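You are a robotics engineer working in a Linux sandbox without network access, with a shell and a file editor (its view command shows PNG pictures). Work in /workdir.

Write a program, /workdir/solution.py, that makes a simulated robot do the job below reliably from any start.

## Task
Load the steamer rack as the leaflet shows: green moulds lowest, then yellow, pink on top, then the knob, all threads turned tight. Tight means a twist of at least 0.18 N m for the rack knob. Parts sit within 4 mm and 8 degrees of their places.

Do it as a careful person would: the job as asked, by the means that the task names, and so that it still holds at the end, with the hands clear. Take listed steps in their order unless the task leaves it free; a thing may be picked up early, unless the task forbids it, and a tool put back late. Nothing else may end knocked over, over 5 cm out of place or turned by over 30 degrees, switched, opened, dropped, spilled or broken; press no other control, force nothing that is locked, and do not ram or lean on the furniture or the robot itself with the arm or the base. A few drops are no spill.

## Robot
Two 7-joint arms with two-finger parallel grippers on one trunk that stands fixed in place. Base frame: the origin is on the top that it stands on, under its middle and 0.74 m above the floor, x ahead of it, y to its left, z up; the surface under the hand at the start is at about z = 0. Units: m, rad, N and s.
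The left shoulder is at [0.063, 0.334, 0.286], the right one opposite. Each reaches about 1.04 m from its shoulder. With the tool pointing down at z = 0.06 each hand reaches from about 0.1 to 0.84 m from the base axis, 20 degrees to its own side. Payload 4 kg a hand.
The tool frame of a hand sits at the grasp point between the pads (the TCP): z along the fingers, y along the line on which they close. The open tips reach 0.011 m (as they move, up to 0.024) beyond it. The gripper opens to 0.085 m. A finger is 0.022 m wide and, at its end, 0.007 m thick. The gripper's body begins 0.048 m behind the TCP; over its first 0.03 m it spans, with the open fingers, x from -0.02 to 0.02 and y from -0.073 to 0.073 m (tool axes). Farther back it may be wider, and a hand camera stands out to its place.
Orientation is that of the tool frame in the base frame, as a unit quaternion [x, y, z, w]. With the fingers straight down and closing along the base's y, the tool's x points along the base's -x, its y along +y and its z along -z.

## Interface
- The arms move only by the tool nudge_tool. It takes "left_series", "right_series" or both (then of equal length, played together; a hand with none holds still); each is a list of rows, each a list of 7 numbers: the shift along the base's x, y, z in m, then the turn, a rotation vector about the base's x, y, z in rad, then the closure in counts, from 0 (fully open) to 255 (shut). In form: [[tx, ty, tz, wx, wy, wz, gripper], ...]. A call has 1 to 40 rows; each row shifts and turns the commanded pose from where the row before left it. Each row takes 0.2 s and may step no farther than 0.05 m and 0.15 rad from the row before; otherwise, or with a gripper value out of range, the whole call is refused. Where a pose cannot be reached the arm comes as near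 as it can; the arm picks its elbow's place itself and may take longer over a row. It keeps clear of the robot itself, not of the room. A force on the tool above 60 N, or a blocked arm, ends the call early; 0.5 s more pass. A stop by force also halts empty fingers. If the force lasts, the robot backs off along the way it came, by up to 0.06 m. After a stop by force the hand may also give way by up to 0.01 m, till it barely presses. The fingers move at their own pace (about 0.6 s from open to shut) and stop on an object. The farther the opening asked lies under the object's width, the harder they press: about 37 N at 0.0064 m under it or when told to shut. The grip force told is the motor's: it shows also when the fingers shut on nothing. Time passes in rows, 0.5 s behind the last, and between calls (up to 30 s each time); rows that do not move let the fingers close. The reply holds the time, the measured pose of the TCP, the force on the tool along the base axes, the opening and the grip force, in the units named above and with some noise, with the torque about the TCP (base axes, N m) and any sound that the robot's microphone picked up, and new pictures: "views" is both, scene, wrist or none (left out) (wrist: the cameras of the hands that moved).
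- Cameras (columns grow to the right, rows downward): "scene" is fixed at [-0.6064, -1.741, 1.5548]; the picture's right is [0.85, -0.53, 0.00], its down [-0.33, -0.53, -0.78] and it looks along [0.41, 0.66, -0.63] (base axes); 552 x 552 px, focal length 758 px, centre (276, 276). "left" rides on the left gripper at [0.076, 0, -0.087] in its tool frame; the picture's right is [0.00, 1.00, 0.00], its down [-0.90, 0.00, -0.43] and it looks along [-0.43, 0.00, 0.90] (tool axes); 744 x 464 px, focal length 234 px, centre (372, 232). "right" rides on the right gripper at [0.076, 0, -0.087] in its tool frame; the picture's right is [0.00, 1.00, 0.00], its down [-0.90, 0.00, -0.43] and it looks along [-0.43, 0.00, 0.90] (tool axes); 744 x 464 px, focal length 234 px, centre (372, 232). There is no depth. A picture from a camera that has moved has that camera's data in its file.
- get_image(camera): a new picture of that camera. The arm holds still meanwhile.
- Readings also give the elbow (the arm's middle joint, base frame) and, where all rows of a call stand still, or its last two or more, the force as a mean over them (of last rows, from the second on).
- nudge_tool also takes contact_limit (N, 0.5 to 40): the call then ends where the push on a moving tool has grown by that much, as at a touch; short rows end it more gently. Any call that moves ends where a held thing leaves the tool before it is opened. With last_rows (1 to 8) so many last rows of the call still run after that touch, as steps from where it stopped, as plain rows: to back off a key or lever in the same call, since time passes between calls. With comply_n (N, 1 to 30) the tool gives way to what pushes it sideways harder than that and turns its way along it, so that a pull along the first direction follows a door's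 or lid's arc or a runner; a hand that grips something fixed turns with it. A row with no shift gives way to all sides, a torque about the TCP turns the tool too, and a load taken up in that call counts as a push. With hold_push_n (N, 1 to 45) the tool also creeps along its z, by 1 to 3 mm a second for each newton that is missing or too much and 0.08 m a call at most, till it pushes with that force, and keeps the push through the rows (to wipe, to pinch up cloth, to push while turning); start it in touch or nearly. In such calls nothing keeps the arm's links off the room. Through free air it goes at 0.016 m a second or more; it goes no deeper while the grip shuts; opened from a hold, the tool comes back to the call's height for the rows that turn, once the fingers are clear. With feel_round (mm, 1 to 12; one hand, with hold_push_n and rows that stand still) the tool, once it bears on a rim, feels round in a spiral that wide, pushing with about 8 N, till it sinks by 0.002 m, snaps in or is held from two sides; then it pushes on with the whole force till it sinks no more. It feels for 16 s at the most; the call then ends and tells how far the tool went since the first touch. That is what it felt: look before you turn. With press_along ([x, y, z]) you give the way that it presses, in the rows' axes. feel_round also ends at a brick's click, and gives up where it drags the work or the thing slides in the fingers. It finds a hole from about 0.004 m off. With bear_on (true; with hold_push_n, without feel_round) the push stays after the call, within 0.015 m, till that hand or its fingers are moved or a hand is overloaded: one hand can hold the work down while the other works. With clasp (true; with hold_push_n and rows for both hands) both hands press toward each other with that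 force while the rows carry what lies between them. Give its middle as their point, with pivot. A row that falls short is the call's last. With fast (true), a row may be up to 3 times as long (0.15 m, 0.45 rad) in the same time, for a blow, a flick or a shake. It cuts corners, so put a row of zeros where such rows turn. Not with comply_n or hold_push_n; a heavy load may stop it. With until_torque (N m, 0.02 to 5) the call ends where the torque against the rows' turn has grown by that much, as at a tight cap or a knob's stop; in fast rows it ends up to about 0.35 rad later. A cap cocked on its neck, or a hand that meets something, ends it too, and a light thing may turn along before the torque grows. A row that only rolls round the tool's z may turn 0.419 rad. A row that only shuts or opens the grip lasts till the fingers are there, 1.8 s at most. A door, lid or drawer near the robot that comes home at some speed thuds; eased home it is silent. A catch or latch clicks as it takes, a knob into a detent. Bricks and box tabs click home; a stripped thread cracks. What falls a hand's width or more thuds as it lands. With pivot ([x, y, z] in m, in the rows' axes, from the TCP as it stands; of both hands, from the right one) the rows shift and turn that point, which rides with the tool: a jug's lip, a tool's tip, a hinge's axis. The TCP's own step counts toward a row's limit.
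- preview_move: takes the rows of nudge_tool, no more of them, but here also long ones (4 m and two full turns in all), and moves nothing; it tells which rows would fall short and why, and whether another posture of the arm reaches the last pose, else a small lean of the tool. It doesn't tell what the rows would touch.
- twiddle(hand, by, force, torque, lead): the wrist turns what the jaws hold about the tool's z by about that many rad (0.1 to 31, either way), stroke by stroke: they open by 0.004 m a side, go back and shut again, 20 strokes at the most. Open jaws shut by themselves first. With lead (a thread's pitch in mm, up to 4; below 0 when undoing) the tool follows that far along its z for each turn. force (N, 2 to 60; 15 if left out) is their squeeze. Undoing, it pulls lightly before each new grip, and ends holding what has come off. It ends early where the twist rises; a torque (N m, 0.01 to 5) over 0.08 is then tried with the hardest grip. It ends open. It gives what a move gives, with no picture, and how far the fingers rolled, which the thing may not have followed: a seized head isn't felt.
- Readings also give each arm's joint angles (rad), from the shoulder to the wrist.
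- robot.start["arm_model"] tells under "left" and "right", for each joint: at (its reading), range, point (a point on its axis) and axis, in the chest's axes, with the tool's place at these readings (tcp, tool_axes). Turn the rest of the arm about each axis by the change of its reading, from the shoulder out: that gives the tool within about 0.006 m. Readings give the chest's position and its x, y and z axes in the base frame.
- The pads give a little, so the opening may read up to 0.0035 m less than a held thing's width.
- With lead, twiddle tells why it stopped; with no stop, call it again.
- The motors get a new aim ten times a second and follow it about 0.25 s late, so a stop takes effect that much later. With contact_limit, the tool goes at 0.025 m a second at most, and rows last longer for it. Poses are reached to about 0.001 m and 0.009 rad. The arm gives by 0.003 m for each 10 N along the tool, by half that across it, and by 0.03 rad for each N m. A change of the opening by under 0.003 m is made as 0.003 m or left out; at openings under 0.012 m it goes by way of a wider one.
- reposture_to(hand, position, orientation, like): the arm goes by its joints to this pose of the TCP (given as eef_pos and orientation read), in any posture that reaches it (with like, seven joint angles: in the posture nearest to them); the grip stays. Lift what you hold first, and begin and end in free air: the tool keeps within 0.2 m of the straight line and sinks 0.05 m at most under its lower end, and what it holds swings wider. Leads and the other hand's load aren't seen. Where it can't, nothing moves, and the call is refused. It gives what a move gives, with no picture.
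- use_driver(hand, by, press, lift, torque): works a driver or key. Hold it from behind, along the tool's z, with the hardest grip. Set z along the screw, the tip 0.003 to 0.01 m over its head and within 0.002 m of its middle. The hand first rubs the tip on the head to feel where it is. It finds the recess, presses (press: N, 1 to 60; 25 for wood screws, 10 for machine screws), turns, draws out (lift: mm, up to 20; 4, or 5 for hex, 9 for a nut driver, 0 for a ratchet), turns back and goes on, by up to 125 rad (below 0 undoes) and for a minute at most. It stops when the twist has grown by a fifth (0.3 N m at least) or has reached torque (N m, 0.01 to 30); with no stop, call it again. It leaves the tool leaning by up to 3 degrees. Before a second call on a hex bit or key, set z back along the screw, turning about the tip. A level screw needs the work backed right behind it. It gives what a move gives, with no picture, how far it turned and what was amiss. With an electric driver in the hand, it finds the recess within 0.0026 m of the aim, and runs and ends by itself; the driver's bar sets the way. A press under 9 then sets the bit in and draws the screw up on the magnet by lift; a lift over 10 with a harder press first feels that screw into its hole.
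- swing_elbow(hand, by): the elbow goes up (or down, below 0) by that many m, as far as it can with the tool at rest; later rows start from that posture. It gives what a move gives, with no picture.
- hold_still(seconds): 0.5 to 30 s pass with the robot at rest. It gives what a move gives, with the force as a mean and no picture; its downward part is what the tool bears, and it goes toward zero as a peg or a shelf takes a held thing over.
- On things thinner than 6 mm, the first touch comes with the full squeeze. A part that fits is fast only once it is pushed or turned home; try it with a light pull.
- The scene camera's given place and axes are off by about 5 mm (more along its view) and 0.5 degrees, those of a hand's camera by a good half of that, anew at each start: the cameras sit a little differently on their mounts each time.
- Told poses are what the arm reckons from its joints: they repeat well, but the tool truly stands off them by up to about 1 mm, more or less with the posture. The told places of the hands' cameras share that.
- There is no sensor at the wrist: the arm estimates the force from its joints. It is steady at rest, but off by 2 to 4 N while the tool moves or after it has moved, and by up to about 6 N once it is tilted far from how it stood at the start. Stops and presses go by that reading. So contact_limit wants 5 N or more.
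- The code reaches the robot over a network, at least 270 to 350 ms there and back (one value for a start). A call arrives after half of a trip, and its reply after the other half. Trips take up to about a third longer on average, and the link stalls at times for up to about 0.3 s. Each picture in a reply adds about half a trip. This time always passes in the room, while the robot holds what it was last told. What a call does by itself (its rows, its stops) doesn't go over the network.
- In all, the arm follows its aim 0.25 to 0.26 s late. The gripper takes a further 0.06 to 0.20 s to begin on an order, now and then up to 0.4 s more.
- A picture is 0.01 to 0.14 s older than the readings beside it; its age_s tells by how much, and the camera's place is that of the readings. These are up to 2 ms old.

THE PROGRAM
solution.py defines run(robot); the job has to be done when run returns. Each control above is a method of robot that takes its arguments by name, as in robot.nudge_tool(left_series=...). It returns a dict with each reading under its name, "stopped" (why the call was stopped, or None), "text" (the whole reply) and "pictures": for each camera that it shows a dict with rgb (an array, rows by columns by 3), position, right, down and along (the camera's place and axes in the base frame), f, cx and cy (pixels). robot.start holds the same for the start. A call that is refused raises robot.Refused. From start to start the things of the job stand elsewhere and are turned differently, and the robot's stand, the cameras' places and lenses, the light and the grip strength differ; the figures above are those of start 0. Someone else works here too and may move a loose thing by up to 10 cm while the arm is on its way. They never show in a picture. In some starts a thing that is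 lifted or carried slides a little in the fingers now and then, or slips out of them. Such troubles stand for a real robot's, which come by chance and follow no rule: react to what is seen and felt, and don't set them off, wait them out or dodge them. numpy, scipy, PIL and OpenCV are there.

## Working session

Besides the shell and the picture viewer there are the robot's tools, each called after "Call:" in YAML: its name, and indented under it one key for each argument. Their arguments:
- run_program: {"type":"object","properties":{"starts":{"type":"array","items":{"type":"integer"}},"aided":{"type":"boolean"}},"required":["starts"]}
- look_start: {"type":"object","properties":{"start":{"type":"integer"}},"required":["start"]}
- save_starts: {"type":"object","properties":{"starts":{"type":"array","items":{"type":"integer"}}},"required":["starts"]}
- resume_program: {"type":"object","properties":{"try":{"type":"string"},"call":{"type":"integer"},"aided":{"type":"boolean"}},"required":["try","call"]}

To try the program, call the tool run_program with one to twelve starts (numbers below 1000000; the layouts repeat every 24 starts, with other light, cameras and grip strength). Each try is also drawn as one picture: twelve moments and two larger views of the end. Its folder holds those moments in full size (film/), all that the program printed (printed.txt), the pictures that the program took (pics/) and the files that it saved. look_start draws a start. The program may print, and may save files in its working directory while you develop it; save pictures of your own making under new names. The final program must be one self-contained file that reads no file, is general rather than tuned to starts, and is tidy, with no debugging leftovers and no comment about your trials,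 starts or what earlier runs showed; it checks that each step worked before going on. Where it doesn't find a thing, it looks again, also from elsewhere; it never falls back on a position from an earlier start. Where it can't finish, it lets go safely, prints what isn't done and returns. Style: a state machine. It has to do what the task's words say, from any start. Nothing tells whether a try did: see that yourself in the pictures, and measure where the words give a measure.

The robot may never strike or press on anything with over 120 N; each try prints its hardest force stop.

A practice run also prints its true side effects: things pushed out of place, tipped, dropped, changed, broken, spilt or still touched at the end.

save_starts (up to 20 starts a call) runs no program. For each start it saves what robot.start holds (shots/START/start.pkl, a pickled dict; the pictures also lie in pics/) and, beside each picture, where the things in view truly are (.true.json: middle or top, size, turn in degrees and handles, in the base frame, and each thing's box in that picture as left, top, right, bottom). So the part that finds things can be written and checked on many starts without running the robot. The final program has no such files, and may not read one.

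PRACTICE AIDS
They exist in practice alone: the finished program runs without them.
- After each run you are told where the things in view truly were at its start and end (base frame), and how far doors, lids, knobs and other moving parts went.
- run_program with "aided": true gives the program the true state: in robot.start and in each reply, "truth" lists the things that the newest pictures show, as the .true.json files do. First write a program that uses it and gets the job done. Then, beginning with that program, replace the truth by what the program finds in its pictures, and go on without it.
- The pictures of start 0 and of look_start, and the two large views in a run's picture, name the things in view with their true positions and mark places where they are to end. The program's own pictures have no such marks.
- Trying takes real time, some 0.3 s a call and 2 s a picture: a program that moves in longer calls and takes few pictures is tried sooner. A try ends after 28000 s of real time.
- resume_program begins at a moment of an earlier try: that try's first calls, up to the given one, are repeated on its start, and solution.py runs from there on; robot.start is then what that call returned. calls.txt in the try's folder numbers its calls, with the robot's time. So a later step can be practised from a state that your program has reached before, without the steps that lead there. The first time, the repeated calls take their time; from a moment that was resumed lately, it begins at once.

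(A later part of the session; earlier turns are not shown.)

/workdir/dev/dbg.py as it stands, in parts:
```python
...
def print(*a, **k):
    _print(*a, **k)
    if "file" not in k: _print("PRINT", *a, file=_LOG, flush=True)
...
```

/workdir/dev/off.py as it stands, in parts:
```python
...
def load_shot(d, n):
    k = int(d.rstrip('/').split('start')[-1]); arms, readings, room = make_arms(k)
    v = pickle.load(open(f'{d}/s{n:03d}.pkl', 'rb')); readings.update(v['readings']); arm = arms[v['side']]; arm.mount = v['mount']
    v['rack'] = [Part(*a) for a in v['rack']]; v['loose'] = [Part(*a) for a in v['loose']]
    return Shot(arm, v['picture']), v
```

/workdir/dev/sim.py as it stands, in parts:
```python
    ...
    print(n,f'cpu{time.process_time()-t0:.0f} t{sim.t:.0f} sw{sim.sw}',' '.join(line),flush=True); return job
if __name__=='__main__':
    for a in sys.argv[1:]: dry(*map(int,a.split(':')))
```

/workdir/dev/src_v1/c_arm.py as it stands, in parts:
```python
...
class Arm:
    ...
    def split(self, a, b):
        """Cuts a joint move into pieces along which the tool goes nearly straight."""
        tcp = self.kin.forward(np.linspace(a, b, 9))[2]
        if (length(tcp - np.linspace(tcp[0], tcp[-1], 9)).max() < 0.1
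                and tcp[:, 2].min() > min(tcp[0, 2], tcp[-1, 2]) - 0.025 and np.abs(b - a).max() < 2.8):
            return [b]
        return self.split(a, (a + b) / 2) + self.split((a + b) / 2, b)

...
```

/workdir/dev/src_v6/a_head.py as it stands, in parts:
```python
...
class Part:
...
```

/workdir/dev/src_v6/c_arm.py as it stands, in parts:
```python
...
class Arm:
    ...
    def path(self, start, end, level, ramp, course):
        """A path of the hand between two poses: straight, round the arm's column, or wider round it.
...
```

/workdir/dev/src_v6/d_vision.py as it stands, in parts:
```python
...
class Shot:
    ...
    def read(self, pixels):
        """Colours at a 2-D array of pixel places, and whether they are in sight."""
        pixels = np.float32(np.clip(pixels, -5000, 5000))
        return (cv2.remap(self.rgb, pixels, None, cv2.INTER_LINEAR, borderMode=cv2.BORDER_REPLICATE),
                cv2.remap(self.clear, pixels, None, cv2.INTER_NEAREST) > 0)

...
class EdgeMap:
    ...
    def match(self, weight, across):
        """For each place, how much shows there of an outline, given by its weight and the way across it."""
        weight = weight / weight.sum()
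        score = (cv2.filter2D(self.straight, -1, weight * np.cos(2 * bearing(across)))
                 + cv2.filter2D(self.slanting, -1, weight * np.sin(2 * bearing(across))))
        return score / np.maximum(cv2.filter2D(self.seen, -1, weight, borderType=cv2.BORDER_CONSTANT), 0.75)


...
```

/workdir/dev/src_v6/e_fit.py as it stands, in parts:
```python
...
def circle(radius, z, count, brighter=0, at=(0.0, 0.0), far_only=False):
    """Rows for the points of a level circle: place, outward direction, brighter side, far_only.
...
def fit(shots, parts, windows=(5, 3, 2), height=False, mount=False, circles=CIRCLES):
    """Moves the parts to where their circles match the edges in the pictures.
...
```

```bash
cd /workdir; sed -n 915,1030p runs/036_start30/log.txt | grep -v "^  #.* t[0-9]" | cut -c1-200; cat src/d_vision.py
```

```text
    truth near rack: [('stepl', [0.19, 0.004, 0.09], -152.0, 0), ('pinmo', [0.222, 0.037, 0.128], -44.0, 0), ('pinmo', [0.145, 0.013, 0.128], -39.0, 0), ('pinmo', [0.201, -0.041, 0.128], -75.0, 0)]
  fit plate n1 -> [0.1896 0.0023] base 0.1260 yaw -73.5 d [-0.1 -0.2  0. ] match [0.82]
  fit plate n1 -> [0.1896 0.0023] base 0.1260 yaw -74.2 d [-0.   0.1  0. ] match [0.77]
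  disc plate (array([-0.1, -0.2]), -0.2)
== choose (rack 14)
  plan left knob [0.3516 0.1377] -> [0.1892 0.0031] az -45->-75 tilt 0 cost 1.88 legs 3 cpu 1.3
== approach (rack 14)
  #431 shot s066 left
    truth near rack: [('stepl', [0.19, 0.004, 0.09], -152.0, 0), ('pinmo', [0.222, 0.037, 0.128], -44.0, 0), ('pinmo', [0.145, 0.013, 0.128], -39.0, 0), ('pinmo', [0.201, -0.041, 0.128], -75.0, 0)]
  fit knob n1 -> [0.3514 0.1356] base 0.0041 yaw -0.0 d [-0.  -0.8  2.1] match [0.38]
!!  approach Trouble('the knob is not where it was')
PRINT approach: the knob is not where it was
== recover (rack 14)
== search (rack 14)
  #433 shot s067 left
    truth near rack: [('stepl', [0.19, 0.004, 0.09], -152.0, 0), ('pinmo', [0.222, 0.037, 0.128], -44.0, 0), ('pinmo', [0.145, 0.013, 0.128], -39.0, 0), ('pinmo', [0.201, -0.041, 0.128], -75.0, 0)]
  fit knob n1 -> [0.3515 0.1358] base 0.0020 yaw -0.0 d [ 0.4 -0.3  0. ] match [0.4]
  FALLEN knob (array([0.3514, 0.1373]), 0, 0)
== choose (rack 14)
  plan left knob [0.3514 0.1373] -> [0.1892 0.0031] az -105->-135 tilt 0 cost 1.50 legs 2 cpu 0.7
== approach (rack 14)
  #437 shot s068 left
    truth near rack: [('stepl', [0.19, 0.004, 0.09], -152.0, 0), ('pinmo', [0.222, 0.037, 0.128], -44.0, 0), ('pinmo', [0.145, 0.013, 0.128], -39.0, 0), ('pinmo', [0.201, -0.041, 0.128], -75.0, 0)]
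  fit knob n1 -> [0.3517 0.1362] base 0.0082 yaw -0.0 d [0.3 0.5 6.2] match [0.38]
  LOOSE knob [0.3513 0.1357] 0 0 -> None
!!  approach Trouble('the knob is not where it was')
PRINT approach: the knob is not where it was
== recover (rack 14)
== search (rack 14)
  #440 shot s069 left
    truth near rack: [('stepl', [0.19, 0.004, 0.09], -152.0, 0), ('pinmo', [0.222, 0.037, 0.128], -44.0, 0), ('pinmo', [0.145, 0.013, 0.128], -39.0, 0), ('pinmo', [0.201, -0.041, 0.128], -75.0, 0)]
  fit knob n1 -> [0.3513 0.136 ] base 0.0020 yaw -0.0 d [-0.3 -0.5  0. ] match [0.33]
  FALLEN knob (array([0.3514, 0.1367]), 0, 0)
== choose (rack 14)
  plan left knob [0.3514 0.1367] -> [0.1892 0.0031] az -150->-180 tilt 0 cost 1.38 legs 2 cpu 0.7
== approach (rack 14)
  #443 shot s070 left
    truth near rack: [('stepl', [0.19, 0.004, 0.09], -152.0, 0), ('pinmo', [0.222, 0.037, 0.128], -44.0, 0), ('pinmo', [0.145, 0.013, 0.128], -39.0, 0), ('pinmo', [0.201, -0.041, 0.128], -75.0, 0)]
  fit knob n1 -> [0.3508 0.1356] base 0.0064 yaw 0.0 d [-0.4 -0.8  4.4] match [0.36]
  LOOSE knob [0.3513 0.1364] 0 0 -> None
!!  approach Trouble('the knob is not where it was')
PRINT approach: the knob is not where it was
== recover (rack 14)
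== search (rack 14)
  #446 shot s071 left
    truth near rack: [('stepl', [0.19, 0.004, 0.09], -152.0, 0), ('pinmo', [0.222, 0.037, 0.128], -44.0, 0), ('pinmo', [0.145, 0.013, 0.128], -39.0, 0), ('pinmo', [0.201, -0.041, 0.128], -75.0, 0)]
  fit knob n1 -> [0.3513 0.1366] base 0.0020 yaw -0.0 d [-0.3 -0.3  0. ] match [0.39]
  FALLEN knob (array([0.3516, 0.1383]), 0, 0)
== choose (rack 14)
  plan left knob [0.3516 0.1383] -> [0.1892 0.0031] az -180->-210 tilt 0 cost 1.29 legs 2 cpu 0.5
== approach (rack 14)
  #449 shot s072 left
    truth near rack: [('stepl', [0.19, 0.004, 0.09], -152.0, 0), ('pinmo', [0.222, 0.037, 0.128], -44.0, 0), ('pinmo', [0.145, 0.013, 0.128], -39.0, 0), ('pinmo', [0.201, -0.041, 0.128], -75.0, 0)]
  fit knob n1 -> [0.3514 0.1365] base 0.0099 yaw -0.0 d [-0.5 -0.1  7.9] match [0.37]
  LOOSE knob [0.3519 0.1366] 0 0 -> None
!!  approach Trouble('the knob is not where it was')
PRINT approach: the knob is not where it was
== recover (rack 14)
== search (rack 14)
  #451 shot s073 left
    truth near rack: [('stepl', [0.19, 0.004, 0.09], -152.0, 0), ('pinmo', [0.222, 0.037, 0.128], -44.0, 0), ('pinmo', [0.145, 0.013, 0.128], -39.0, 0), ('pinmo', [0.201, -0.041, 0.128], -75.0, 0)]
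  fit knob n1 -> [0.3514 0.1359] base 0.0020 yaw 0.0 d [ 0.  -0.5  0. ] match [0.34]
  FALLEN knob (array([0.3516, 0.138 ]), 0, 0)
== choose (rack 14)
  plan left knob [0.3516 0.138 ] -> [0.1892 0.0031] az 105->150 tilt 0 cost 1.30 legs 2 cpu 0.6
== approach (rack 14)
  #455 shot s074 left
    truth near rack: [('stepl', [0.19, 0.004, 0.09], -152.0, 0), ('pinmo', [0.222, 0.037, 0.128], -44.0, 0), ('pinmo', [0.145, 0.013, 0.128], -39.0, 0), ('pinmo', [0.201, -0.041, 0.128], -75.0, 0)]
  fit knob n1 -> [0.3511 0.1371] base 0.0089 yaw -0.0 d [-1.2 -0.2  6.9] match [0.4]
  LOOSE knob [0.3524 0.1372] 0 0 -> None
!!  approach Trouble('the knob is not where it was')
PRINT approach: the knob is not where it was
== recover (rack 14)
== search (rack 14)
  #457 shot s075 left
    truth near rack: [('stepl', [0.19, 0.004, 0.09], -152.0, 0), ('pinmo', [0.222, 0.037, 0.128], -44.0, 0), ('pinmo', [0.145, 0.013, 0.128], -39.0, 0), ('pinmo', [0.201, -0.041, 0.128], -75.0, 0)]
  fit knob n1 -> [0.3517 0.1374] base 0.0020 yaw 0.0 d [-0.7  0.3  0. ] match [0.38]
  FALLEN knob (array([0.3516, 0.1378]), 0, 0)
== choose (rack 14)
  plan left knob [0.3516 0.1378] -> [0.1892 0.0031] az 75->150 tilt 0 cost 1.35 legs 2 cpu 0.5
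== approach (rack 14)
  #460 shot s076 left
    truth near rack: [('stepl', [0.19, 0.004, 0.09], -152.0, 0), ('pinmo', [0.222, 0.037, 0.128], -44.0, 0), ('pinmo', [0.145, 0.013, 0.128], -39.0, 0), ('pinmo', [0.201, -0.041, 0.128], -75.0, 0)]
  fit knob n1 -> [0.3514 0.1376] base 0.0066 yaw -0.0 d [-0.7  0.6  4.6] match [0.5]
  fit knob n1 -> [0.3515 0.1379] base 0.0051 yaw -0.0 d [ 0.   0.3 -1.6] match [0.64]
  fit knob n1 -> [0.3514 0.1378] base 0.0040 yaw -0.0 d [-0. -0.  0.] match [0.72]
  LOOSE knob [0.3521 0.137 ] 0 0 -> (array([0.3514, 0.1378]), 0, 0)
== grasp (rack 14)
# ------------------------------------------------------------------------------------ pictures

class Shot:
    """A hand camera's picture, and which of its pixels the robot itself does not hide."""

    def __init__(self, arm, picture):
        self.arm = arm
        self.origin = np.array(picture["position"])
        self.frame = Rotation.from_matrix(np.column_stack([picture[k] for k in ("right", "down", "along")])).as_matrix()
        self.focal, self.centre = picture["f"], np.array([picture["cx"], picture["cy"]]) - 0.5
        self.rgb = cv2.GaussianBlur(np.asarray(picture["rgb"], np.float32), (0, 0), 0.7)
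        self.clear = np.ones(self.rgb.shape[:2], np.uint8)
        self.hide(carried(finger_balls(arm.opening), arm.position, arm.axes))
        self.hide([(x, y, z, radius) for x, y, radius, bottom, top in (arm.column, arm.other.column, *Room.MAST)
                   for z in np.arange(bottom, min(top, self.origin[2]), radius / 2)])
        self.rgb *= 170 / np.percentile(self.rgb[self.clear > 0].max(-1), 70)

    def camera(self, mount=None):
        mount = self.arm.mount if mount is None else mount
        return self.origin + self.frame @ mount[:3], self.frame @ Rotation.from_rotvec(mount[3:]).as_matrix()

    @property
    def eye(self):
        return self.camera()[0]

    def project(self, points, mount=None):
        eye, frame = self.camera(mount)
        rays = (points - eye) @ frame
        return self.centre + self.focal * rays[..., :2] / np.maximum(rays[..., 2:], 1e-3)

    def hide(self, balls):
        around = heading(np.arange(12) * TAU / 12)
        for ball in np.asarray(balls):
            ray = ball[:3] - self.eye
            if ray @ self.frame[:, 2] > 1.5 * ball[3]:
                across = np.linalg.svd(ray[None])[2][1:]
                rim = self.project(ball[:3] + 1.1 * ball[3] * around @ across)
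                cv2.fillConvexPoly(self.clear, np.int32(np.clip(np.round(rim), -5000, 5000)), 0)

    def outline(self, xy, z, radius):
        """The pixels round a level circle."""
        rim = np.column_stack([xy + radius * heading(np.arange(36) * TAU / 36), np.full(36, z)])
        return np.int32(np.clip(np.round(self.project(rim)), -5000, 5000))

    def hide_part(self, part):
        """Leaves out what a part covers; one can still look through a plate's holes."""
        cover, radius = np.zeros_like(self.clear), RADIUS[part.kind]
        if part.kind == "plate":
            cv2.fillConvexPoly(cover, self.outline(part.xy, part.base + SHEET, radius), 1)
            for hole in holes(part):
                cv2.fillConvexPoly(cover, self.outline(hole, part.base + SHEET, HOLE_RADIUS), 0)
        else:
            ends = np.vstack([self.outline(part.xy, z, radius) for z in (part.base, part.top)])
            cv2.fillConvexPoly(cover, cv2.convexHull(ends), 1)
        self.clear[cv2.dilate(cover, np.ones((3, 3), np.uint8)) > 0] = 0

    def read(self, pixels):
        """Colours at a 2-D array of pixel places, and whether they are in sight."""
        pixels = np.float32(np.clip(pixels, -5000, 5000))
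        return (cv2.remap(self.rgb, pixels, None, cv2.INTER_LINEAR, borderMode=cv2.BORDER_REPLICATE),
                cv2.remap(self.clear, pixels, None, cv2.INTER_NEAREST) > 0)

    def colours(self, xy, z, radii):
        """The colours on level circles, by radius and by 36 bearings; NaN where hidden."""
        points = xy + np.multiply.outer(radii, heading(np.arange(36) * TAU / 36))
        rgb, seen = self.read(self.project(np.dstack([points, np.full(points.shape[:2], z)])))
        return np.where(seen[..., None], rgb, np.nan)


# -------------------------------------------------------------------------------- finding parts

ROUND_EDGES = {"plate": (0.007, (0.075,)), "foot": (0.0075, (0.069,)), "mould": (0.037, (0.025,)),
               "knob": (0.04, (0.0175,)), "spacer": (0.027, (0.011, 0.0056))}    # height and radii
WIDEST_VIEW = 1.15                                   # tangent of the angle from straight down


def slopes(image):
    return np.stack([cv2.Sobel(image, cv2.CV_32F, *order) / 8 for order in ((1, 0), (0, 1))], -1)


def square(half):
    return np.dstack(np.meshgrid(*[np.arange(-half, half + 1)] * 2))


class EdgeMap:
    """A picture's edges as they lie on a level plane, in a square round a place."""

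    def __init__(self, shot, middle, z, reach):
        self.pixel = (shot.eye[2] - z) / shot.focal
        self.grid = middle + self.pixel * square(round(reach / self.pixel))
        self.rgb, seen = shot.read(shot.project(np.dstack([self.grid, np.full(self.grid.shape[:2], z)])))
        self.seen = np.float32(cv2.erode(np.uint8(seen), np.ones((3, 3), np.uint8)))
        dx, dy = np.moveaxis(slopes(self.rgb), -1, 0)
        xx, yy, xy = (np.einsum("ijk,ijk->ij", a, b) for a, b in ((dx, dx), (dy, dy), (dx, dy)))
        self.straight, self.slanting = np.array([xx - yy, 2 * xy]) * self.seen / (xx + yy + 40)

    def match(self, weight, across):
        """For each place, how much shows there of an outline, given by its weight and the way across it."""
        weight = weight / weight.sum()
        score = (cv2.filter2D(self.straight, -1, weight * np.cos(2 * bearing(across)))
                 + cv2.filter2D(self.slanting, -1, weight * np.sin(2 * bearing(across))))
        return score / np.maximum(cv2.filter2D(self.seen, -1, weight, borderType=cv2.BORDER_CONSTANT), 0.75)


def roundness(shot, z, radii):
    """A map of how much of these level circles shows as an edge, for each place of their middle."""
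    edges = EdgeMap(shot, shot.eye[:2], z, WIDEST_VIEW * (shot.eye[2] - z))
    offsets = square(int(max(radii) / edges.pixel) + 5)
    rings = [np.exp(-0.5 * ((length(offsets) - radius / edges.pixel) / 0.9) ** 2) for radius in radii]
    return edges.grid, edges.match(sum(ring / ring.sum() for ring in rings), offsets)


def colour_name(rgb, share=0.7):
    """The name of the colour that this share of the samples has, if there is one."""
    rgb = rgb[np.isfinite(rgb).all(-1)]
    if len(rgb) < 30:
        return ""
    hue, saturation, _ = cv2.cvtColor(np.float32(rgb[None]), cv2.COLOR_RGB2HSV)[0].T
    even = (saturation > 0.1) & (np.abs(saturation - np.median(saturation)) < 0.08)
    for name, middle, spread in (("green", 110, 40), ("yellow", 47, 22), ("pink", 330, 54)):
        if np.mean(even & (np.abs(wrap(hue - middle, 360)) < spread)) > share:
            return name
    return ""


def hole_pattern(shot, xy, z):
    """How plainly three dark holes show round this place, and the bearing of one of them."""
    grey = shot.colours(xy, z, (0.036, 0.046, 0.056)).mean(-1)
    if np.isfinite(grey).mean() < 0.5:
        return 0.0, 0.0
    wave = np.nanmean((np.nanmean(grey) - grey) * np.exp(3j * np.arange(36) * TAU / 36))
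    return abs(wave) / np.nanmean(grey), np.angle(wave) / 3


def identify(shot, kind, xy):
    """The part, if what lies inside a round edge at this place looks like one of its kind."""
    z = ROUND_EDGES[kind][0]
    if kind == "mould":
        colour = colour_name(shot.colours(xy, z, (0.005, 0.011, 0.017)))
        return Part(kind, xy, TRAY_FLOOR, colour=colour) if colour else None
    if kind == "knob":
        fits = colour_name(shot.colours(xy, z, (0.004, 0.009, 0.014))) == "pink"
        return Part(kind, xy, TRAY_FLOOR / 2) if fits else None
    if kind == "spacer":
        bore, top = shot.colours(xy, z, (0.002, 0.0083)).mean(-1)
        return Part(kind, xy, TRAY_FLOOR / 2) if np.mean(top > 1.1 * bore.mean()) > 0.8 else None
    strength, yaw = hole_pattern(shot, xy, z)
    if kind == "plate":
        return Part(kind, xy, TRAY_FLOOR, yaw) if strength > 0.2 else None
    return Part(kind, xy) if strength < 0.15 else None


def detect(shot, least):
    """The parts on the table that a picture seems to show, each with its score, best first."""
    found = []
    for kind, (z, radii) in ROUND_EDGES.items():         # a part covers those of the kinds after it
        grid, score = roundness(shot, z, radii)
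        peaks = (score > least) & (score >= cv2.dilate(score, np.ones((15, 15), np.uint8)))
        for value, xy in sorted(zip(score[peaks], grid[peaks]), key=lambda peak: -peak[0]):
            covered = any(length(xy - part.xy) < RADIUS[part.kind] + RADIUS[kind] / 2
                          and known > min(value - 0.15, 0.55) for known, part in found)
            part = None if covered else identify(shot, kind, xy)
            if part:
                found.append((value, part))
    return sorted(found, key=lambda entry: -entry[0])
```

```bash
cd /workdir; cat src/e_fit.py; cat dev/show.py; rm -f pics/z.png; python3 dev/show.py 2 1 036s30/66 036s30/70 036s30/74 036s30/76
```

```text
# ------------------------------------------------------------------------------ measuring parts

def circle(radius, z, count, brighter=0, at=(0.0, 0.0), far_only=False):
    """Rows for the points of a level circle: place, outward direction, brighter side, far_only.

    `brighter` is 1 for outside, -1 for inside and 0 if unknown.  A circle that is `far_only`
    shows as an edge only where it faces away from the camera."""
    outward = heading(np.arange(count) * TAU / count)
    return np.column_stack([at + radius * outward, np.tile(z, count), outward,
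                            np.tile((0, brighter, far_only), (count, 1))])


RIMS = {"plate": circle(RADIUS["plate"], SHEET, 120, -1), "foot": circle(0.069, 0.0075, 120)}


def plate_circles(filled=()):
    """Rows for a plate's rim, vents and holes; in place of a hole that is filled, the mould's rim shows."""
    rows = [RIMS["plate"][::2]]
    for number, angle in enumerate(np.arange(3) * TAU / 3):
        hole = HOLE_OFFSET * heading(angle)
        rows.append(circle(0.025, MOULD_SEAT, 24, 0, hole) if number in filled else circle(HOLE_RADIUS, SHEET, 24, 1, hole))
        rows += [circle(VENT_RADIUS, SHEET, 6, 1, out * heading(angle + TAU / 6 + by)) for out, by in VENTS]
    return np.vstack(rows)


CIRCLES = {"plate": plate_circles(), "foot": RIMS["foot"], "mould": circle(0.025, 0.034, 60),
           "knob": np.vstack([circle(0.0161, 0.04, 60), circle(0.018, 0.038, 48, far_only=True)]),
           "spacer": np.vstack([circle(0.011, 0.0255, 36), circle(0.0056, 0.025, 24)])}
DOWN_THE_BORE = {"spacer": np.vstack([circle(0.011, 0.0255, 24), circle(BORE_RADIUS, 0, 48, -1)])}


def placed(rows, state):
    """The points of these rows and their outward directions, for a state (x, y, base, yaw)."""
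    spin = turn(2, state[3]).T
    return rows[:, :3] @ spin + state[:3], rows[:, 3:6] @ spin


def find_edges(shot, rows, state, window):
    """Looks across each point of a part's circles for the strongest edge within `window` pixels.

    Gives the rows that have one, its pixel, the way across it, and how many rows were in sight."""
    points, outward = placed(rows, state)
    pixels = shot.project(points)
    along = shot.project(points + 1e-4 * np.cross(UP, outward)) - pixels
    across = along[:, ::-1] * (-1, 1) / (length(along)[:, None] + 1e-12)
    steps = np.arange(-window - 1, window + 1.01, 0.5)
    rgb, seen = shot.read(pixels[:, None] + steps[:, None] * across[:, None])
    slope = rgb[:, 2:] - rgb[:, :-2]
    strength = np.where(rows[:, 6:7] == 0, length(slope) / math.sqrt(3), rows[:, 6:7] * slope.mean(-1))
    best = (strength[:, 1:-1] * (1 - 0.5 * (steps[2:-2] / window) ** 2)).argmax(1) + 1
    before, peak, after = (strength[np.arange(len(rows)), best + k] for k in (-1, 0, 1))
    offset = steps[best + 1] + 0.25 * (before - after) / np.minimum(before - 2 * peak + after, -1e-6)
    rays = points - shot.eye
    in_sight = (seen.all(1) & (length(rays[:, :2]) < -WIDEST_VIEW * rays[:, 2])
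                & ((rows[:, 7] == 0) | ((rays * outward).sum(1) > 0)))
    good = in_sight & (peak > 4) & (peak >= np.maximum(before, after))
    return rows[good], (pixels + offset[:, None] * across)[good], across[good], in_sight.sum()


def fit(shots, parts, windows=(5, 3, 2), height=False, mount=False, circles=CIRCLES):
    """Moves the parts to where their circles match the edges in the pictures.

    With `height` their heights are fitted too, and with `mount` the camera's place on the hand.
    Gives for each part the share of its points in sight that lie on an edge."""
    arm = shots[0].arm
    free = np.array([1, 1, height, 1])
    for window in windows:
        states = np.array([(*part.xy, part.base, part.yaw) for part in parts])
        edges = [(shot, k, *find_edges(shot, circles[part.kind], states[k], window))
                 for shot in shots for k, part in enumerate(parts)]
        edges = [entry for entry in edges if entry[-1] > 10]

        def misses(change):
            moved = states + change[6:].reshape(-1, 4) * free
            camera = arm.mount + change[:6] if mount else None
            return [((shot.project(placed(rows, moved[k])[0], camera) - pixels) * across).sum(1)
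                    for shot, k, rows, pixels, across, _ in edges]

        stiffness = np.r_[np.full(6, 30), np.ravel([(10, 10, 100, 1 if part.kind == "plate" else 1e5) for part in parts])]
        change = least_squares(lambda x: np.concatenate(misses(x) + [x * stiffness]), np.zeros(len(stiffness)),
                               loss="soft_l1", f_scale=window / 8, x_scale=1e-3, max_nfev=8).x
        left_over = misses(change)
        for part, state in zip(parts, states + change[6:].reshape(-1, 4) * free):
            part.xy, part.base, part.yaw = state[:2], state[2], state[3]
        if mount:
            arm.mount = arm.mount + change[:6]
    matched, in_sight = np.zeros((2, len(parts)))
    for (_, k, *_, count), miss in zip(edges, left_over):
        matched[k] += np.sum(np.abs(miss) < 1.2)
        in_sight[k] += count
    return matched / np.maximum(in_sight, 24)


def contrast(shot, rows, state):
    """How unlike it is outside a part's circles and inside, and how well the brighter side fits; up to 2."""
    points, outward = placed(rows, state)
    rgb, seen = shot.read(shot.project(points[:, None] + np.array([[-0.002], [0.002]]) * outward[:, None]))
    step, seen = rgb[:, 1] - rgb[:, 0], seen.all(1)
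    brighter = np.where(rows[:, 6] == 0, length(step) / 2, rows[:, 6] * step.mean(1))
    return np.sum((np.tanh(length(step) / 50) + np.tanh(brighter / 30))[seen]) / max(seen.sum(), 20)


def measure(shot, part, height=False, filled=(), spin=TAU / 6):
    """Moves a part to where it is seen, close to its known place, and gives how well it matches there.

    A plate may have some of its holes filled, and may have turned by as much as `spin`."""
    if part.kind != "plate":
        return fit([shot], [part], (9, 5, 3, 2), height)[0]
    rows = plate_circles(filled)
    fit([shot], [part], (7, 5, 3, 2), height, circles=RIMS)
    part.yaw += max(np.arange(-spin, spin, 0.025),
                    key=lambda by: contrast(shot, rows, (*part.xy, part.base, part.yaw + by)) - 0.02 * abs(by))
    return fit([shot], [part], (3, 2), height, circles={"plate": rows})[0]


def measure_held(shot, part):
    """The same for a part in the fingers; of a spacer it is the bore's lower end that counts."""
    if part.kind != "spacer":
        return measure(shot, part, height=part.kind != "mould")
    guesses = [replace(part, xy=xy) for xy in (part.xy, *(part.xy + 0.0025 * heading(np.arange(6) * TAU / 6)))]
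    matches = [fit([shot], [guess], (4, 3, 2), circles=DOWN_THE_BORE)[0] for guess in guesses]
    part.xy = guesses[np.argmax(matches)].xy
    return max(matches)


def sight_disc(shot, disc, filled, astray):
    """The foot, or a plate with these holes filled, as it is seen at its known height; or None.

    Unless it may have gone astray, it is sought only close to its known place."""
    rim, seen = RIMS[disc.kind][0], replace(disc)
    if astray:
        grid, score = roundness(shot, disc.base + rim[2], rim[:1])
        score[length(grid - disc.xy) > STRAYING] = 0
        seen.xy = grid[np.unravel_index(score.argmax(), score.shape)]
    match = measure(shot, seen, filled=filled, spin=math.pi if astray else TAU / 6)
    return seen if match > 0.38 and (disc.kind == "plate" or identify(shot, "foot", seen.xy)) else None


def sight_rod(shot, xy):
    """The middle of the rod's tip near a place: an even disc, dark or bright, in a ring of another shade."""
    steps = np.arange(-0.003, 0.003, 0.0001)
    places = np.dstack(np.meshgrid(xy[0] + steps, xy[1] + steps, ROD_TOP)).reshape(-1, 1, 3)
    around = np.column_stack([heading(np.arange(24) * TAU / 24), np.zeros(24)])
    core, disc, ring = (shot.read(shot.project(places + radius * around))[0] for radius in (0.0015, 0.0028, 0.0044))
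    score = (np.tanh(length(ring - disc) / 25) - np.tanh(length(disc - core) / 25)).mean(1)
    return places[(score - (length(places[:, 0, :2] - xy) / 0.008) ** 2).argmax(), 0, :2]


import sys,pickle,numpy as np,cv2,glob
# show.py cols scale [run/]n[:box] ...   run like 014_start1
cols=int(sys.argv[1]); sc=float(sys.argv[2]); ims=[]; box=None
for a in sys.argv[3:]:
    if '/' in a: d,a=a.split('/'); d=glob.glob(f'/workdir/runs/{d.replace("s","_start")}')[0]
    n,*b=a.split(':'); im=np.asarray(pickle.load(open(f'{d}/s{int(n):03d}.pkl','rb'))['picture']['rgb'])[...,::-1]
    if b: box=list(map(int,b[0].split(',')))
    if box: im=im[box[1]:box[3],box[0]:box[2]]
    im=cv2.resize(im,None,fx=sc,fy=sc,interpolation=cv2.INTER_CUBIC if sc>1 else cv2.INTER_AREA); cv2.putText(im,d.split('start')[1]+'/'+n,(3,14),0,.5,(255,255,0)); ims.append(im)
while len(ims)%cols: ims.append(ims[0]*0)
cv2.imwrite('/workdir/pics/z.png',np.vstack([np.hstack(ims[i:i+cols]) for i in range(0,len(ims),cols)]))
```

View /workdir/pics/z.png

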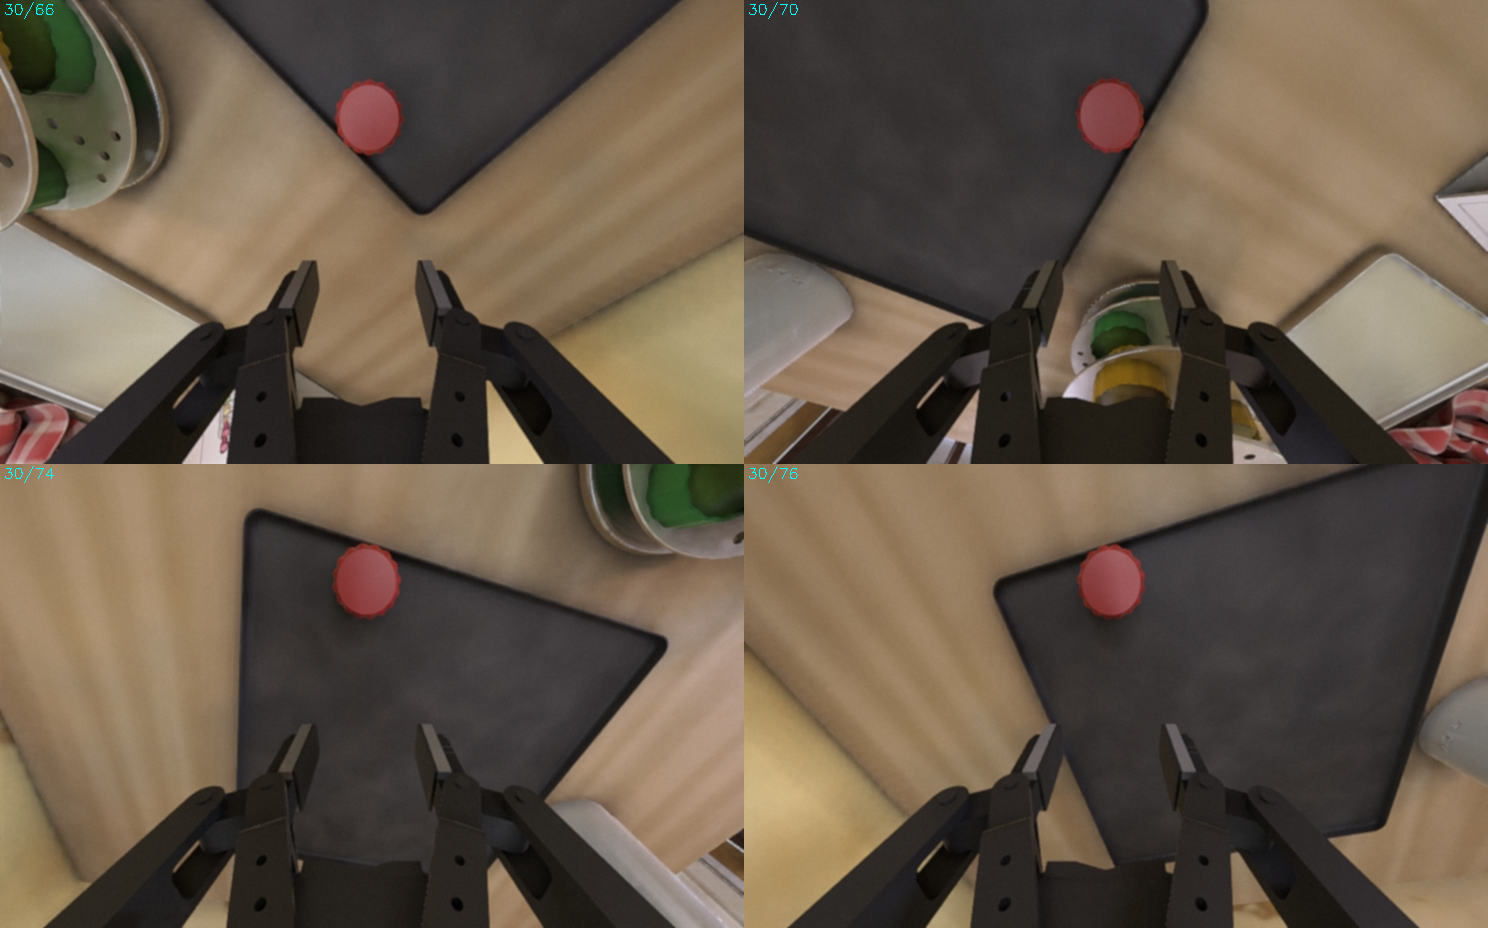

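```bash
cd /workdir; cat dev/off.py; cat dev/t_knob.py | head -40; du -sh runs; df -h /workdir | tail -1
```

```text
"""offline helpers: load the sources, make arms from saved readings"""
import glob, pickle, sys, os, json, time
for f in sorted(glob.glob('/workdir/src/*.py')): exec(compile(open(f).read(), f, 'exec'))
np.set_printoptions(precision=3, suppress=True, linewidth=220)
class FakeRobot:
    class Refused(Exception): pass
    def __init__(s, n): s.start = pickle.load(open(f'/workdir/shots/{n%24}/start.pkl', 'rb'))
def make_arms(n):
    robot = FakeRobot(n); room = Room(); readings = dict(robot.start)
    arms = {s: Arm(robot, s, readings, room) for s in ("left", "right")}
    arms["left"].other, arms["right"].other = arms["right"], arms["left"]
    return arms, readings, room
KINDS = {'foot':'foot','plate':'plate','mould':'mould','spacer':'spacer','knob':'knob'}
def truth_parts(truth):
    out = []
    for t in truth:
        k = t['name'].split()[-1]
        if k in KINDS:
            c = t['centre']; col = t['name'].split()[0] if k == 'mould' else ''
            out.append(Part(k, np.array(c[:2]), round(c[2] - HEIGHT[k] / 2, 4), math.radians(t['yaw'] + 90), col))
    return out
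def merge(parts):
    out = []
    for p in parts:
        if not any(p.kind == o.kind and length(p.xy - o.xy) < 0.01 for o in out): out.append(p)
    return out
def load_survey(d):
    n = int(d.rstrip('/').split('start')[-1]); arms, readings, room = make_arms(n)
    shots = []; truth = []
    for v in pickle.load(open(d + '/survey.pkl', 'rb')):
        readings.update(v['readings']); s = Shot(arms[v['side']], v['picture']); s.i = v['i']; s.raw = v['picture']['rgb']; shots.append(s); truth += truth_parts(v['truth'] or [])
    return arms, shots, merge(truth)
def load_shot(d, n):
    k = int(d.rstrip('/').split('start')[-1]); arms, readings, room = make_arms(k)
    v = pickle.load(open(f'{d}/s{n:03d}.pkl', 'rb')); readings.update(v['readings']); arm = arms[v['side']]; arm.mount = v['mount']
    v['rack'] = [Part(*a) for a in v['rack']]; v['loose'] = [Part(*a) for a in v['loose']]
    return Shot(arm, v['picture']), v
exec(open('/workdir/dev/off.py').read())
shot,v=load_shot('runs/010_start7',7)
opts={'both':CIRCLES['knob'],'outer':circle(.018,.038,72),'disc':circle(.0161,.04,48),'both2':np.vstack([circle(.0161,.04,54),circle(.018,.038,54,far_only=True)]),'both3':np.vstack([circle(.0161,.04,72,-1),circle(.018,.038,36,far_only=True)])}
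for name,c in opts.items():
  for w in ((9,5,3),(9,5,3,2)):
    out=[]
    for d in ((0,0),(.003,0),(-.002,.003),(0,-.004)):
        k=Part('knob',np.array([.463,.166])+d,.004); m=fit([shot],[k],w,circles={'knob':c}); out.append(f"{(k.xy*1000).round(1)} {m[0]:.2f}")
    print(name,w,*out)
4.2G	runs
/dev/vda        252G  6.2G   76G   8% /
```

```bash
cd /workdir; cat > dev/t_knob2.py <<'E'
exec(open('/workdir/dev/off.py').read())
import re
cases=[]
for d in sorted(glob.glob('runs/0[1-3]*')):
    if not os.path.exists(d+'/log.txt') or int(d[5:8])<12: continue
    lines=open(d+'/log.txt').read().split('\n'); knob=False; st=''
    for l in lines:
        if l.startswith('  plan '): knob=' knob ' in l
        if l.startswith('== '): st=l.split()[1]
        m=re.match(r'  #\d+ shot s(\d+)',l)
        if m and knob and st=='approach': cases.append((d,int(m[1])))
OUT=circle(.0183,.038,72)
def old(s,k): return fit([s],[k],(9,5,3,2),True)[0]
def new(s,k):
    fit([s],[k],(9,5,3),circles={'knob':OUT}); return fit([s],[k],(2,2),True)[0]
def outer(s,k): return fit([s],[k],(9,5,3,2),True,circles={'knob':OUT})[0]
def flat(s,k): return fit([s],[k],(9,5,3,2))[0]
if __name__=='__main__':
  for d,n in cases:
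    try: shot,v=load_shot(d,n)
    except Exception as e: print(d,n,e); continue
    p=Part(*v['move']['part']); tr=[t for t in (v['truth'] or []) if 'knob' in t['name']]
    if tr and tr[0]['tilt']>20: continue
    ref=np.array(tr[0]['centre'][:2]) if tr else p.xy
    out=[]
    for f in (old,flat,new,outer):
        r=[]
        for o in ((0,0),(.002,0),(-.001,.002),(-.001,-.002)):
            k=replace(p,xy=p.xy+o); m=f(shot,k); r.append((*(k.xy-ref)*1000,k.base*1000,m))
        r=np.array(r); out.append(f"{f.__name__} {r[:,0].mean():4.1f} {r[:,1].mean():4.1f} ±{r[:,:2].std(0).max():.1f} b{r[:,2].mean():4.1f} m{r[:,3].min():.2f}")
    print(d[5:],n,'T' if tr else '-',' | '.join(out),flush=True)
E
OMP_NUM_THREADS=1 python3 dev/t_knob2.py
```

```text
014_start7 49 T old -0.2  1.1 ±0.1 b 3.7 m0.43 | flat -0.4  1.1 ±0.0 b 2.0 m0.53 | new  0.3  0.2 ±0.4 b-0.2 m0.33 | outer -0.5  1.1 ±0.0 b-12.9 m0.92
019_start0 56 T old -0.2  1.0 ±0.0 b-0.6 m0.80 | flat  0.0  1.1 ±0.0 b 2.0 m0.67 | new -0.2  1.0 ±0.0 b-0.6 m0.79 | outer  0.3  0.3 ±0.6 b-10.1 m0.60
019_start12 49 T old -0.8 -1.5 ±0.0 b 4.1 m0.60 | flat -0.9 -1.6 ±0.0 b 2.0 m0.48 | new  0.5 -1.5 ±0.5 b-0.3 m0.33 | outer -0.5 -0.9 ±0.0 b-13.3 m0.89
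019_start2 63 T old  1.3 -0.7 ±0.0 b 4.0 m0.76 | flat  1.4 -0.7 ±0.0 b 2.0 m0.63 | new  1.4 -2.2 ±0.2 b 1.8 m0.35 | outer  0.9 -0.4 ±0.0 b-13.5 m0.94
019_start7 49 T old -0.2  1.4 ±0.0 b 3.7 m0.63 | flat -0.2  1.3 ±0.0 b 2.0 m0.56 | new -0.7  0.8 ±0.6 b 1.5 m0.35 | outer  0.0  1.6 ±0.0 b-13.1 m0.89
024_start25 49 T old  0.2  0.9 ±0.2 b 0.8 m0.51 | flat  0.2  1.0 ±0.0 b 2.0 m0.60 | new  0.3  1.0 ±0.0 b 0.1 m0.77 | outer  0.4  1.0 ±0.1 b-1.8 m0.61
024_start26 57 T old  0.8  0.3 ±0.0 b 4.7 m0.46 | flat  0.7  0.1 ±0.1 b 2.0 m0.48 | new  1.1 -1.4 ±0.3 b 3.0 m0.34 | outer  0.8  0.4 ±0.0 b-13.1 m0.89
024_start26 60 T old  0.9  0.7 ±0.5 b 3.0 m0.40 | flat  0.9  0.8 ±0.1 b 2.0 m0.44 | new  0.8 -0.7 ±0.4 b 2.5 m0.33 | outer  0.7  0.5 ±0.4 b-11.5 m0.49
024_start28 52 T old -0.9 -0.2 ±0.0 b-0.6 m0.81 | flat -0.8 -0.2 ±0.0 b 2.0 m0.77 | new -0.5 -0.5 ±0.7 b-0.2 m0.44 | outer  0.1 -0.6 ±0.3 b-15.6 m0.64
024_start29 49 T old  1.4 -0.7 ±0.0 b 3.9 m0.60 | flat  1.5 -0.8 ±0.0 b 2.0 m0.59 | new  1.0 -1.9 ±1.1 b 2.7 m0.29 | outer  1.2 -0.9 ±0.0 b-12.7 m0.86
024_start38 53 T old -0.1 -1.3 ±0.0 b 3.7 m0.49 | flat -0.0 -1.4 ±0.0 b 2.0 m0.53 | new  0.0 -2.7 ±0.7 b 2.3 m0.30 | outer -0.2 -0.9 ±0.0 b-14.2 m0.88
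024_start41 49 T old  1.2 -0.5 ±0.0 b 4.3 m0.67 | flat  1.1 -0.6 ±0.1 b 2.0 m0.54 | new  1.9 -1.7 ±0.3 b 1.8 m0.34 | outer  1.0 -0.1 ±0.0 b-12.5 m0.89
024_start42 52 T old -1.3  0.5 ±0.1 b 2.8 m0.46 | flat -1.3  0.5 ±0.0 b 2.0 m0.68 | new -1.1  1.6 ±1.0 b 2.0 m0.35 | outer -1.5  0.6 ±0.0 b-13.8 m0.94
024_start44 51 T old -0.0  0.7 ±0.4 b 2.8 m0.49 | flat -0.0  0.8 ±0.1 b 2.0 m0.49 | new  0.1 -0.5 ±0.2 b 1.0 m0.37 | outer  0.3  1.0 ±0.0 b-13.5 m0.86
024_start45 51 T old  0.5 -1.0 ±0.0 b 3.8 m0.75 | flat  0.5 -1.1 ±0.0 b 2.0 m0.64 | new  0.6 -1.7 ±0.5 b 0.4 m0.49 | outer  1.1 -1.2 ±0.5 b-10.0 m0.54
024_start47 49 T old  2.1  0.5 ±0.0 b 4.3 m0.72 | flat  2.2  0.3 ±0.0 b 2.0 m0.54 | new  1.8 -0.4 ±0.2 b-0.4 m0.46 | outer  2.1  1.0 ±0.0 b-13.0 m0.90
029_start51 53 T old  0.8  0.5 ±0.0 b-0.8 m0.78 | flat  1.1  0.7 ±0.0 b 2.0 m0.62 | new  1.0  0.9 ±0.8 b-0.1 m0.39 | outer  0.4 -0.1 ±0.4 b-14.7 m0.57
029_start53 49 T old -0.8 -0.5 ±0.0 b 3.8 m0.57 | flat -0.8 -0.6 ±0.0 b 2.0 m0.57 | new -0.7 -0.3 ±0.9 b 2.8 m0.37 | outer -1.0 -0.2 ±0.0 b-14.5 m0.93
029_start56 49 T old -0.3 -1.5 ±0.0 b 4.7 m0.53 | flat -0.3 -1.6 ±0.1 b 2.0 m0.39 | new -0.9 -2.3 ±0.4 b 2.3 m0.28 | outer -1.3 -2.1 ±0.1 b-3.4 m0.51
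029_start57 51 T old  0.5 -0.5 ±0.0 b 4.4 m0.63 | flat  0.7 -0.5 ±0.0 b 2.0 m0.53 | new  0.7 -1.4 ±0.2 b 0.5 m0.38 | outer  0.3  0.4 ±0.0 b-13.1 m0.93
029_start59 51 T old  1.5 -0.5 ±0.0 b 0.8 m0.84 | flat  1.5 -0.4 ±0.0 b 2.0 m0.76 | new  1.8 -0.0 ±0.5 b 1.1 m0.46 | outer  2.5 -0.9 ±0.4 b-10.5 m0.62
029_start61 54 T old -0.5  1.2 ±0.0 b 2.8 m0.59 | flat -0.5  1.2 ±0.0 b 2.0 m0.66 | new -0.8  0.7 ±1.1 b 1.0 m0.35 | outer -1.0  1.3 ±0.0 b-15.0 m0.89
029_start63 52 T old -0.9  0.9 ±0.0 b 0.1 m0.76 | flat -0.7  0.9 ±0.0 b 2.0 m0.78 | new -0.2  1.2 ±0.8 b 0.3 m0.43 | outer -0.2  0.6 ±0.5 b-11.5 m0.58
029_start64 51 T old  0.5  0.5 ±0.0 b 4.3 m0.53 | flat  0.6  0.3 ±0.0 b 2.0 m0.47 | new  0.6 -0.4 ±1.0 b 1.8 m0.31 | outer  0.8  0.8 ±0.0 b-12.1 m0.86
029_start66 50 T old  0.0  1.5 ±0.0 b 4.0 m0.60 | flat  0.0  1.4 ±0.0 b 2.0 m0.56 | new -0.6  1.2 ±1.1 b 1.7 m0.30 | outer -0.8  1.4 ±0.0 b-13.8 m0.93
029_start67 51 T old  0.2  0.9 ±0.0 b 3.8 m0.58 | flat  0.2  0.8 ±0.0 b 2.0 m0.59 | new -0.5  1.1 ±1.3 b 2.5 m0.30 | outer  0.0  0.5 ±0.0 b-13.6 m0.93
034_start7 125 T old  0.0  1.4 ±0.0 b 3.8 m0.58 | flat  0.3  1.4 ±0.1 b 2.0 m0.50 | new  0.2  1.6 ±0.4 b 2.8 m0.44 | outer  1.3  1.5 ±0.2 b-5.3 m0.58
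035_start1 60 T old -0.5 -0.8 ±0.0 b 0.7 m0.78 | flat -0.3 -0.8 ±0.0 b 2.0 m0.71 | new -0.5 -0.8 ±0.0 b 0.3 m0.77 | outer -0.5 -1.2 ±0.5 b-3.0 m0.60
036_start30 66 T old -0.5 -1.7 ±0.8 b 5.6 m0.34 | flat -0.6 -1.8 ±0.5 b 2.0 m0.33 | new -0.7 -2.1 ±0.3 b 2.1 m0.31 | outer -0.7 -2.1 ±0.2 b-1.9 m0.51
036_start30 68 T old -0.4 -1.9 ±0.2 b 8.5 m0.33 | flat -0.7 -2.1 ±0.4 b 2.0 m0.28 | new -0.8 -2.7 ±0.1 b 3.3 m0.31 | outer -0.8 -2.2 ±0.2 b-2.1 m0.46
036_start30 70 T old -1.0 -2.0 ±0.5 b 7.5 m0.32 | flat -1.0 -1.9 ±0.1 b 2.0 m0.32 | new -1.1 -2.4 ±0.2 b 4.0 m0.35 | outer -1.0 -1.6 ±0.2 b-2.6 m0.47
036_start30 72 T old -0.6 -1.4 ±0.4 b 8.4 m0.33 | flat -0.5 -1.9 ±0.3 b 2.0 m0.32 | new -0.6 -2.1 ±0.1 b 3.1 m0.33 | outer -0.5 -2.0 ±0.2 b-0.7 m0.44
036_start30 74 T old -0.7 -0.6 ±0.4 b 7.7 m0.41 | flat -0.5 -1.0 ±0.5 b 2.0 m0.30 | new -0.8 -1.6 ±0.3 b 1.9 m0.32 | outer -0.7 -1.6 ±0.1 b-1.9 m0.47
036_start30 76 T old -0.6 -0.5 ±0.6 b 5.6 m0.31 | flat -0.6 -0.7 ±0.5 b 2.0 m0.37 | new -0.2 -1.6 ±0.3 b 2.4 m0.34 | outer -0.3 -1.6 ±0.2 b-2.1 m0.49
036_start54 52 T old -0.9  0.6 ±0.7 b 2.8 m0.37 | flat -1.0  0.4 ±0.6 b 2.0 m0.31 | new -1.1 -0.3 ±0.7 b 2.9 m0.31 | outer -0.5 -0.2 ±0.1 b-4.6 m0.51
036_start78 58 T old -0.7  0.2 ±0.4 b 2.4 m0.47 | flat -0.6 -0.0 ±0.2 b 2.0 m0.42 | new -0.4 -1.1 ±0.3 b 2.2 m0.42 | outer -0.2 -0.8 ±0.1 b-7.0 m0.61
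```

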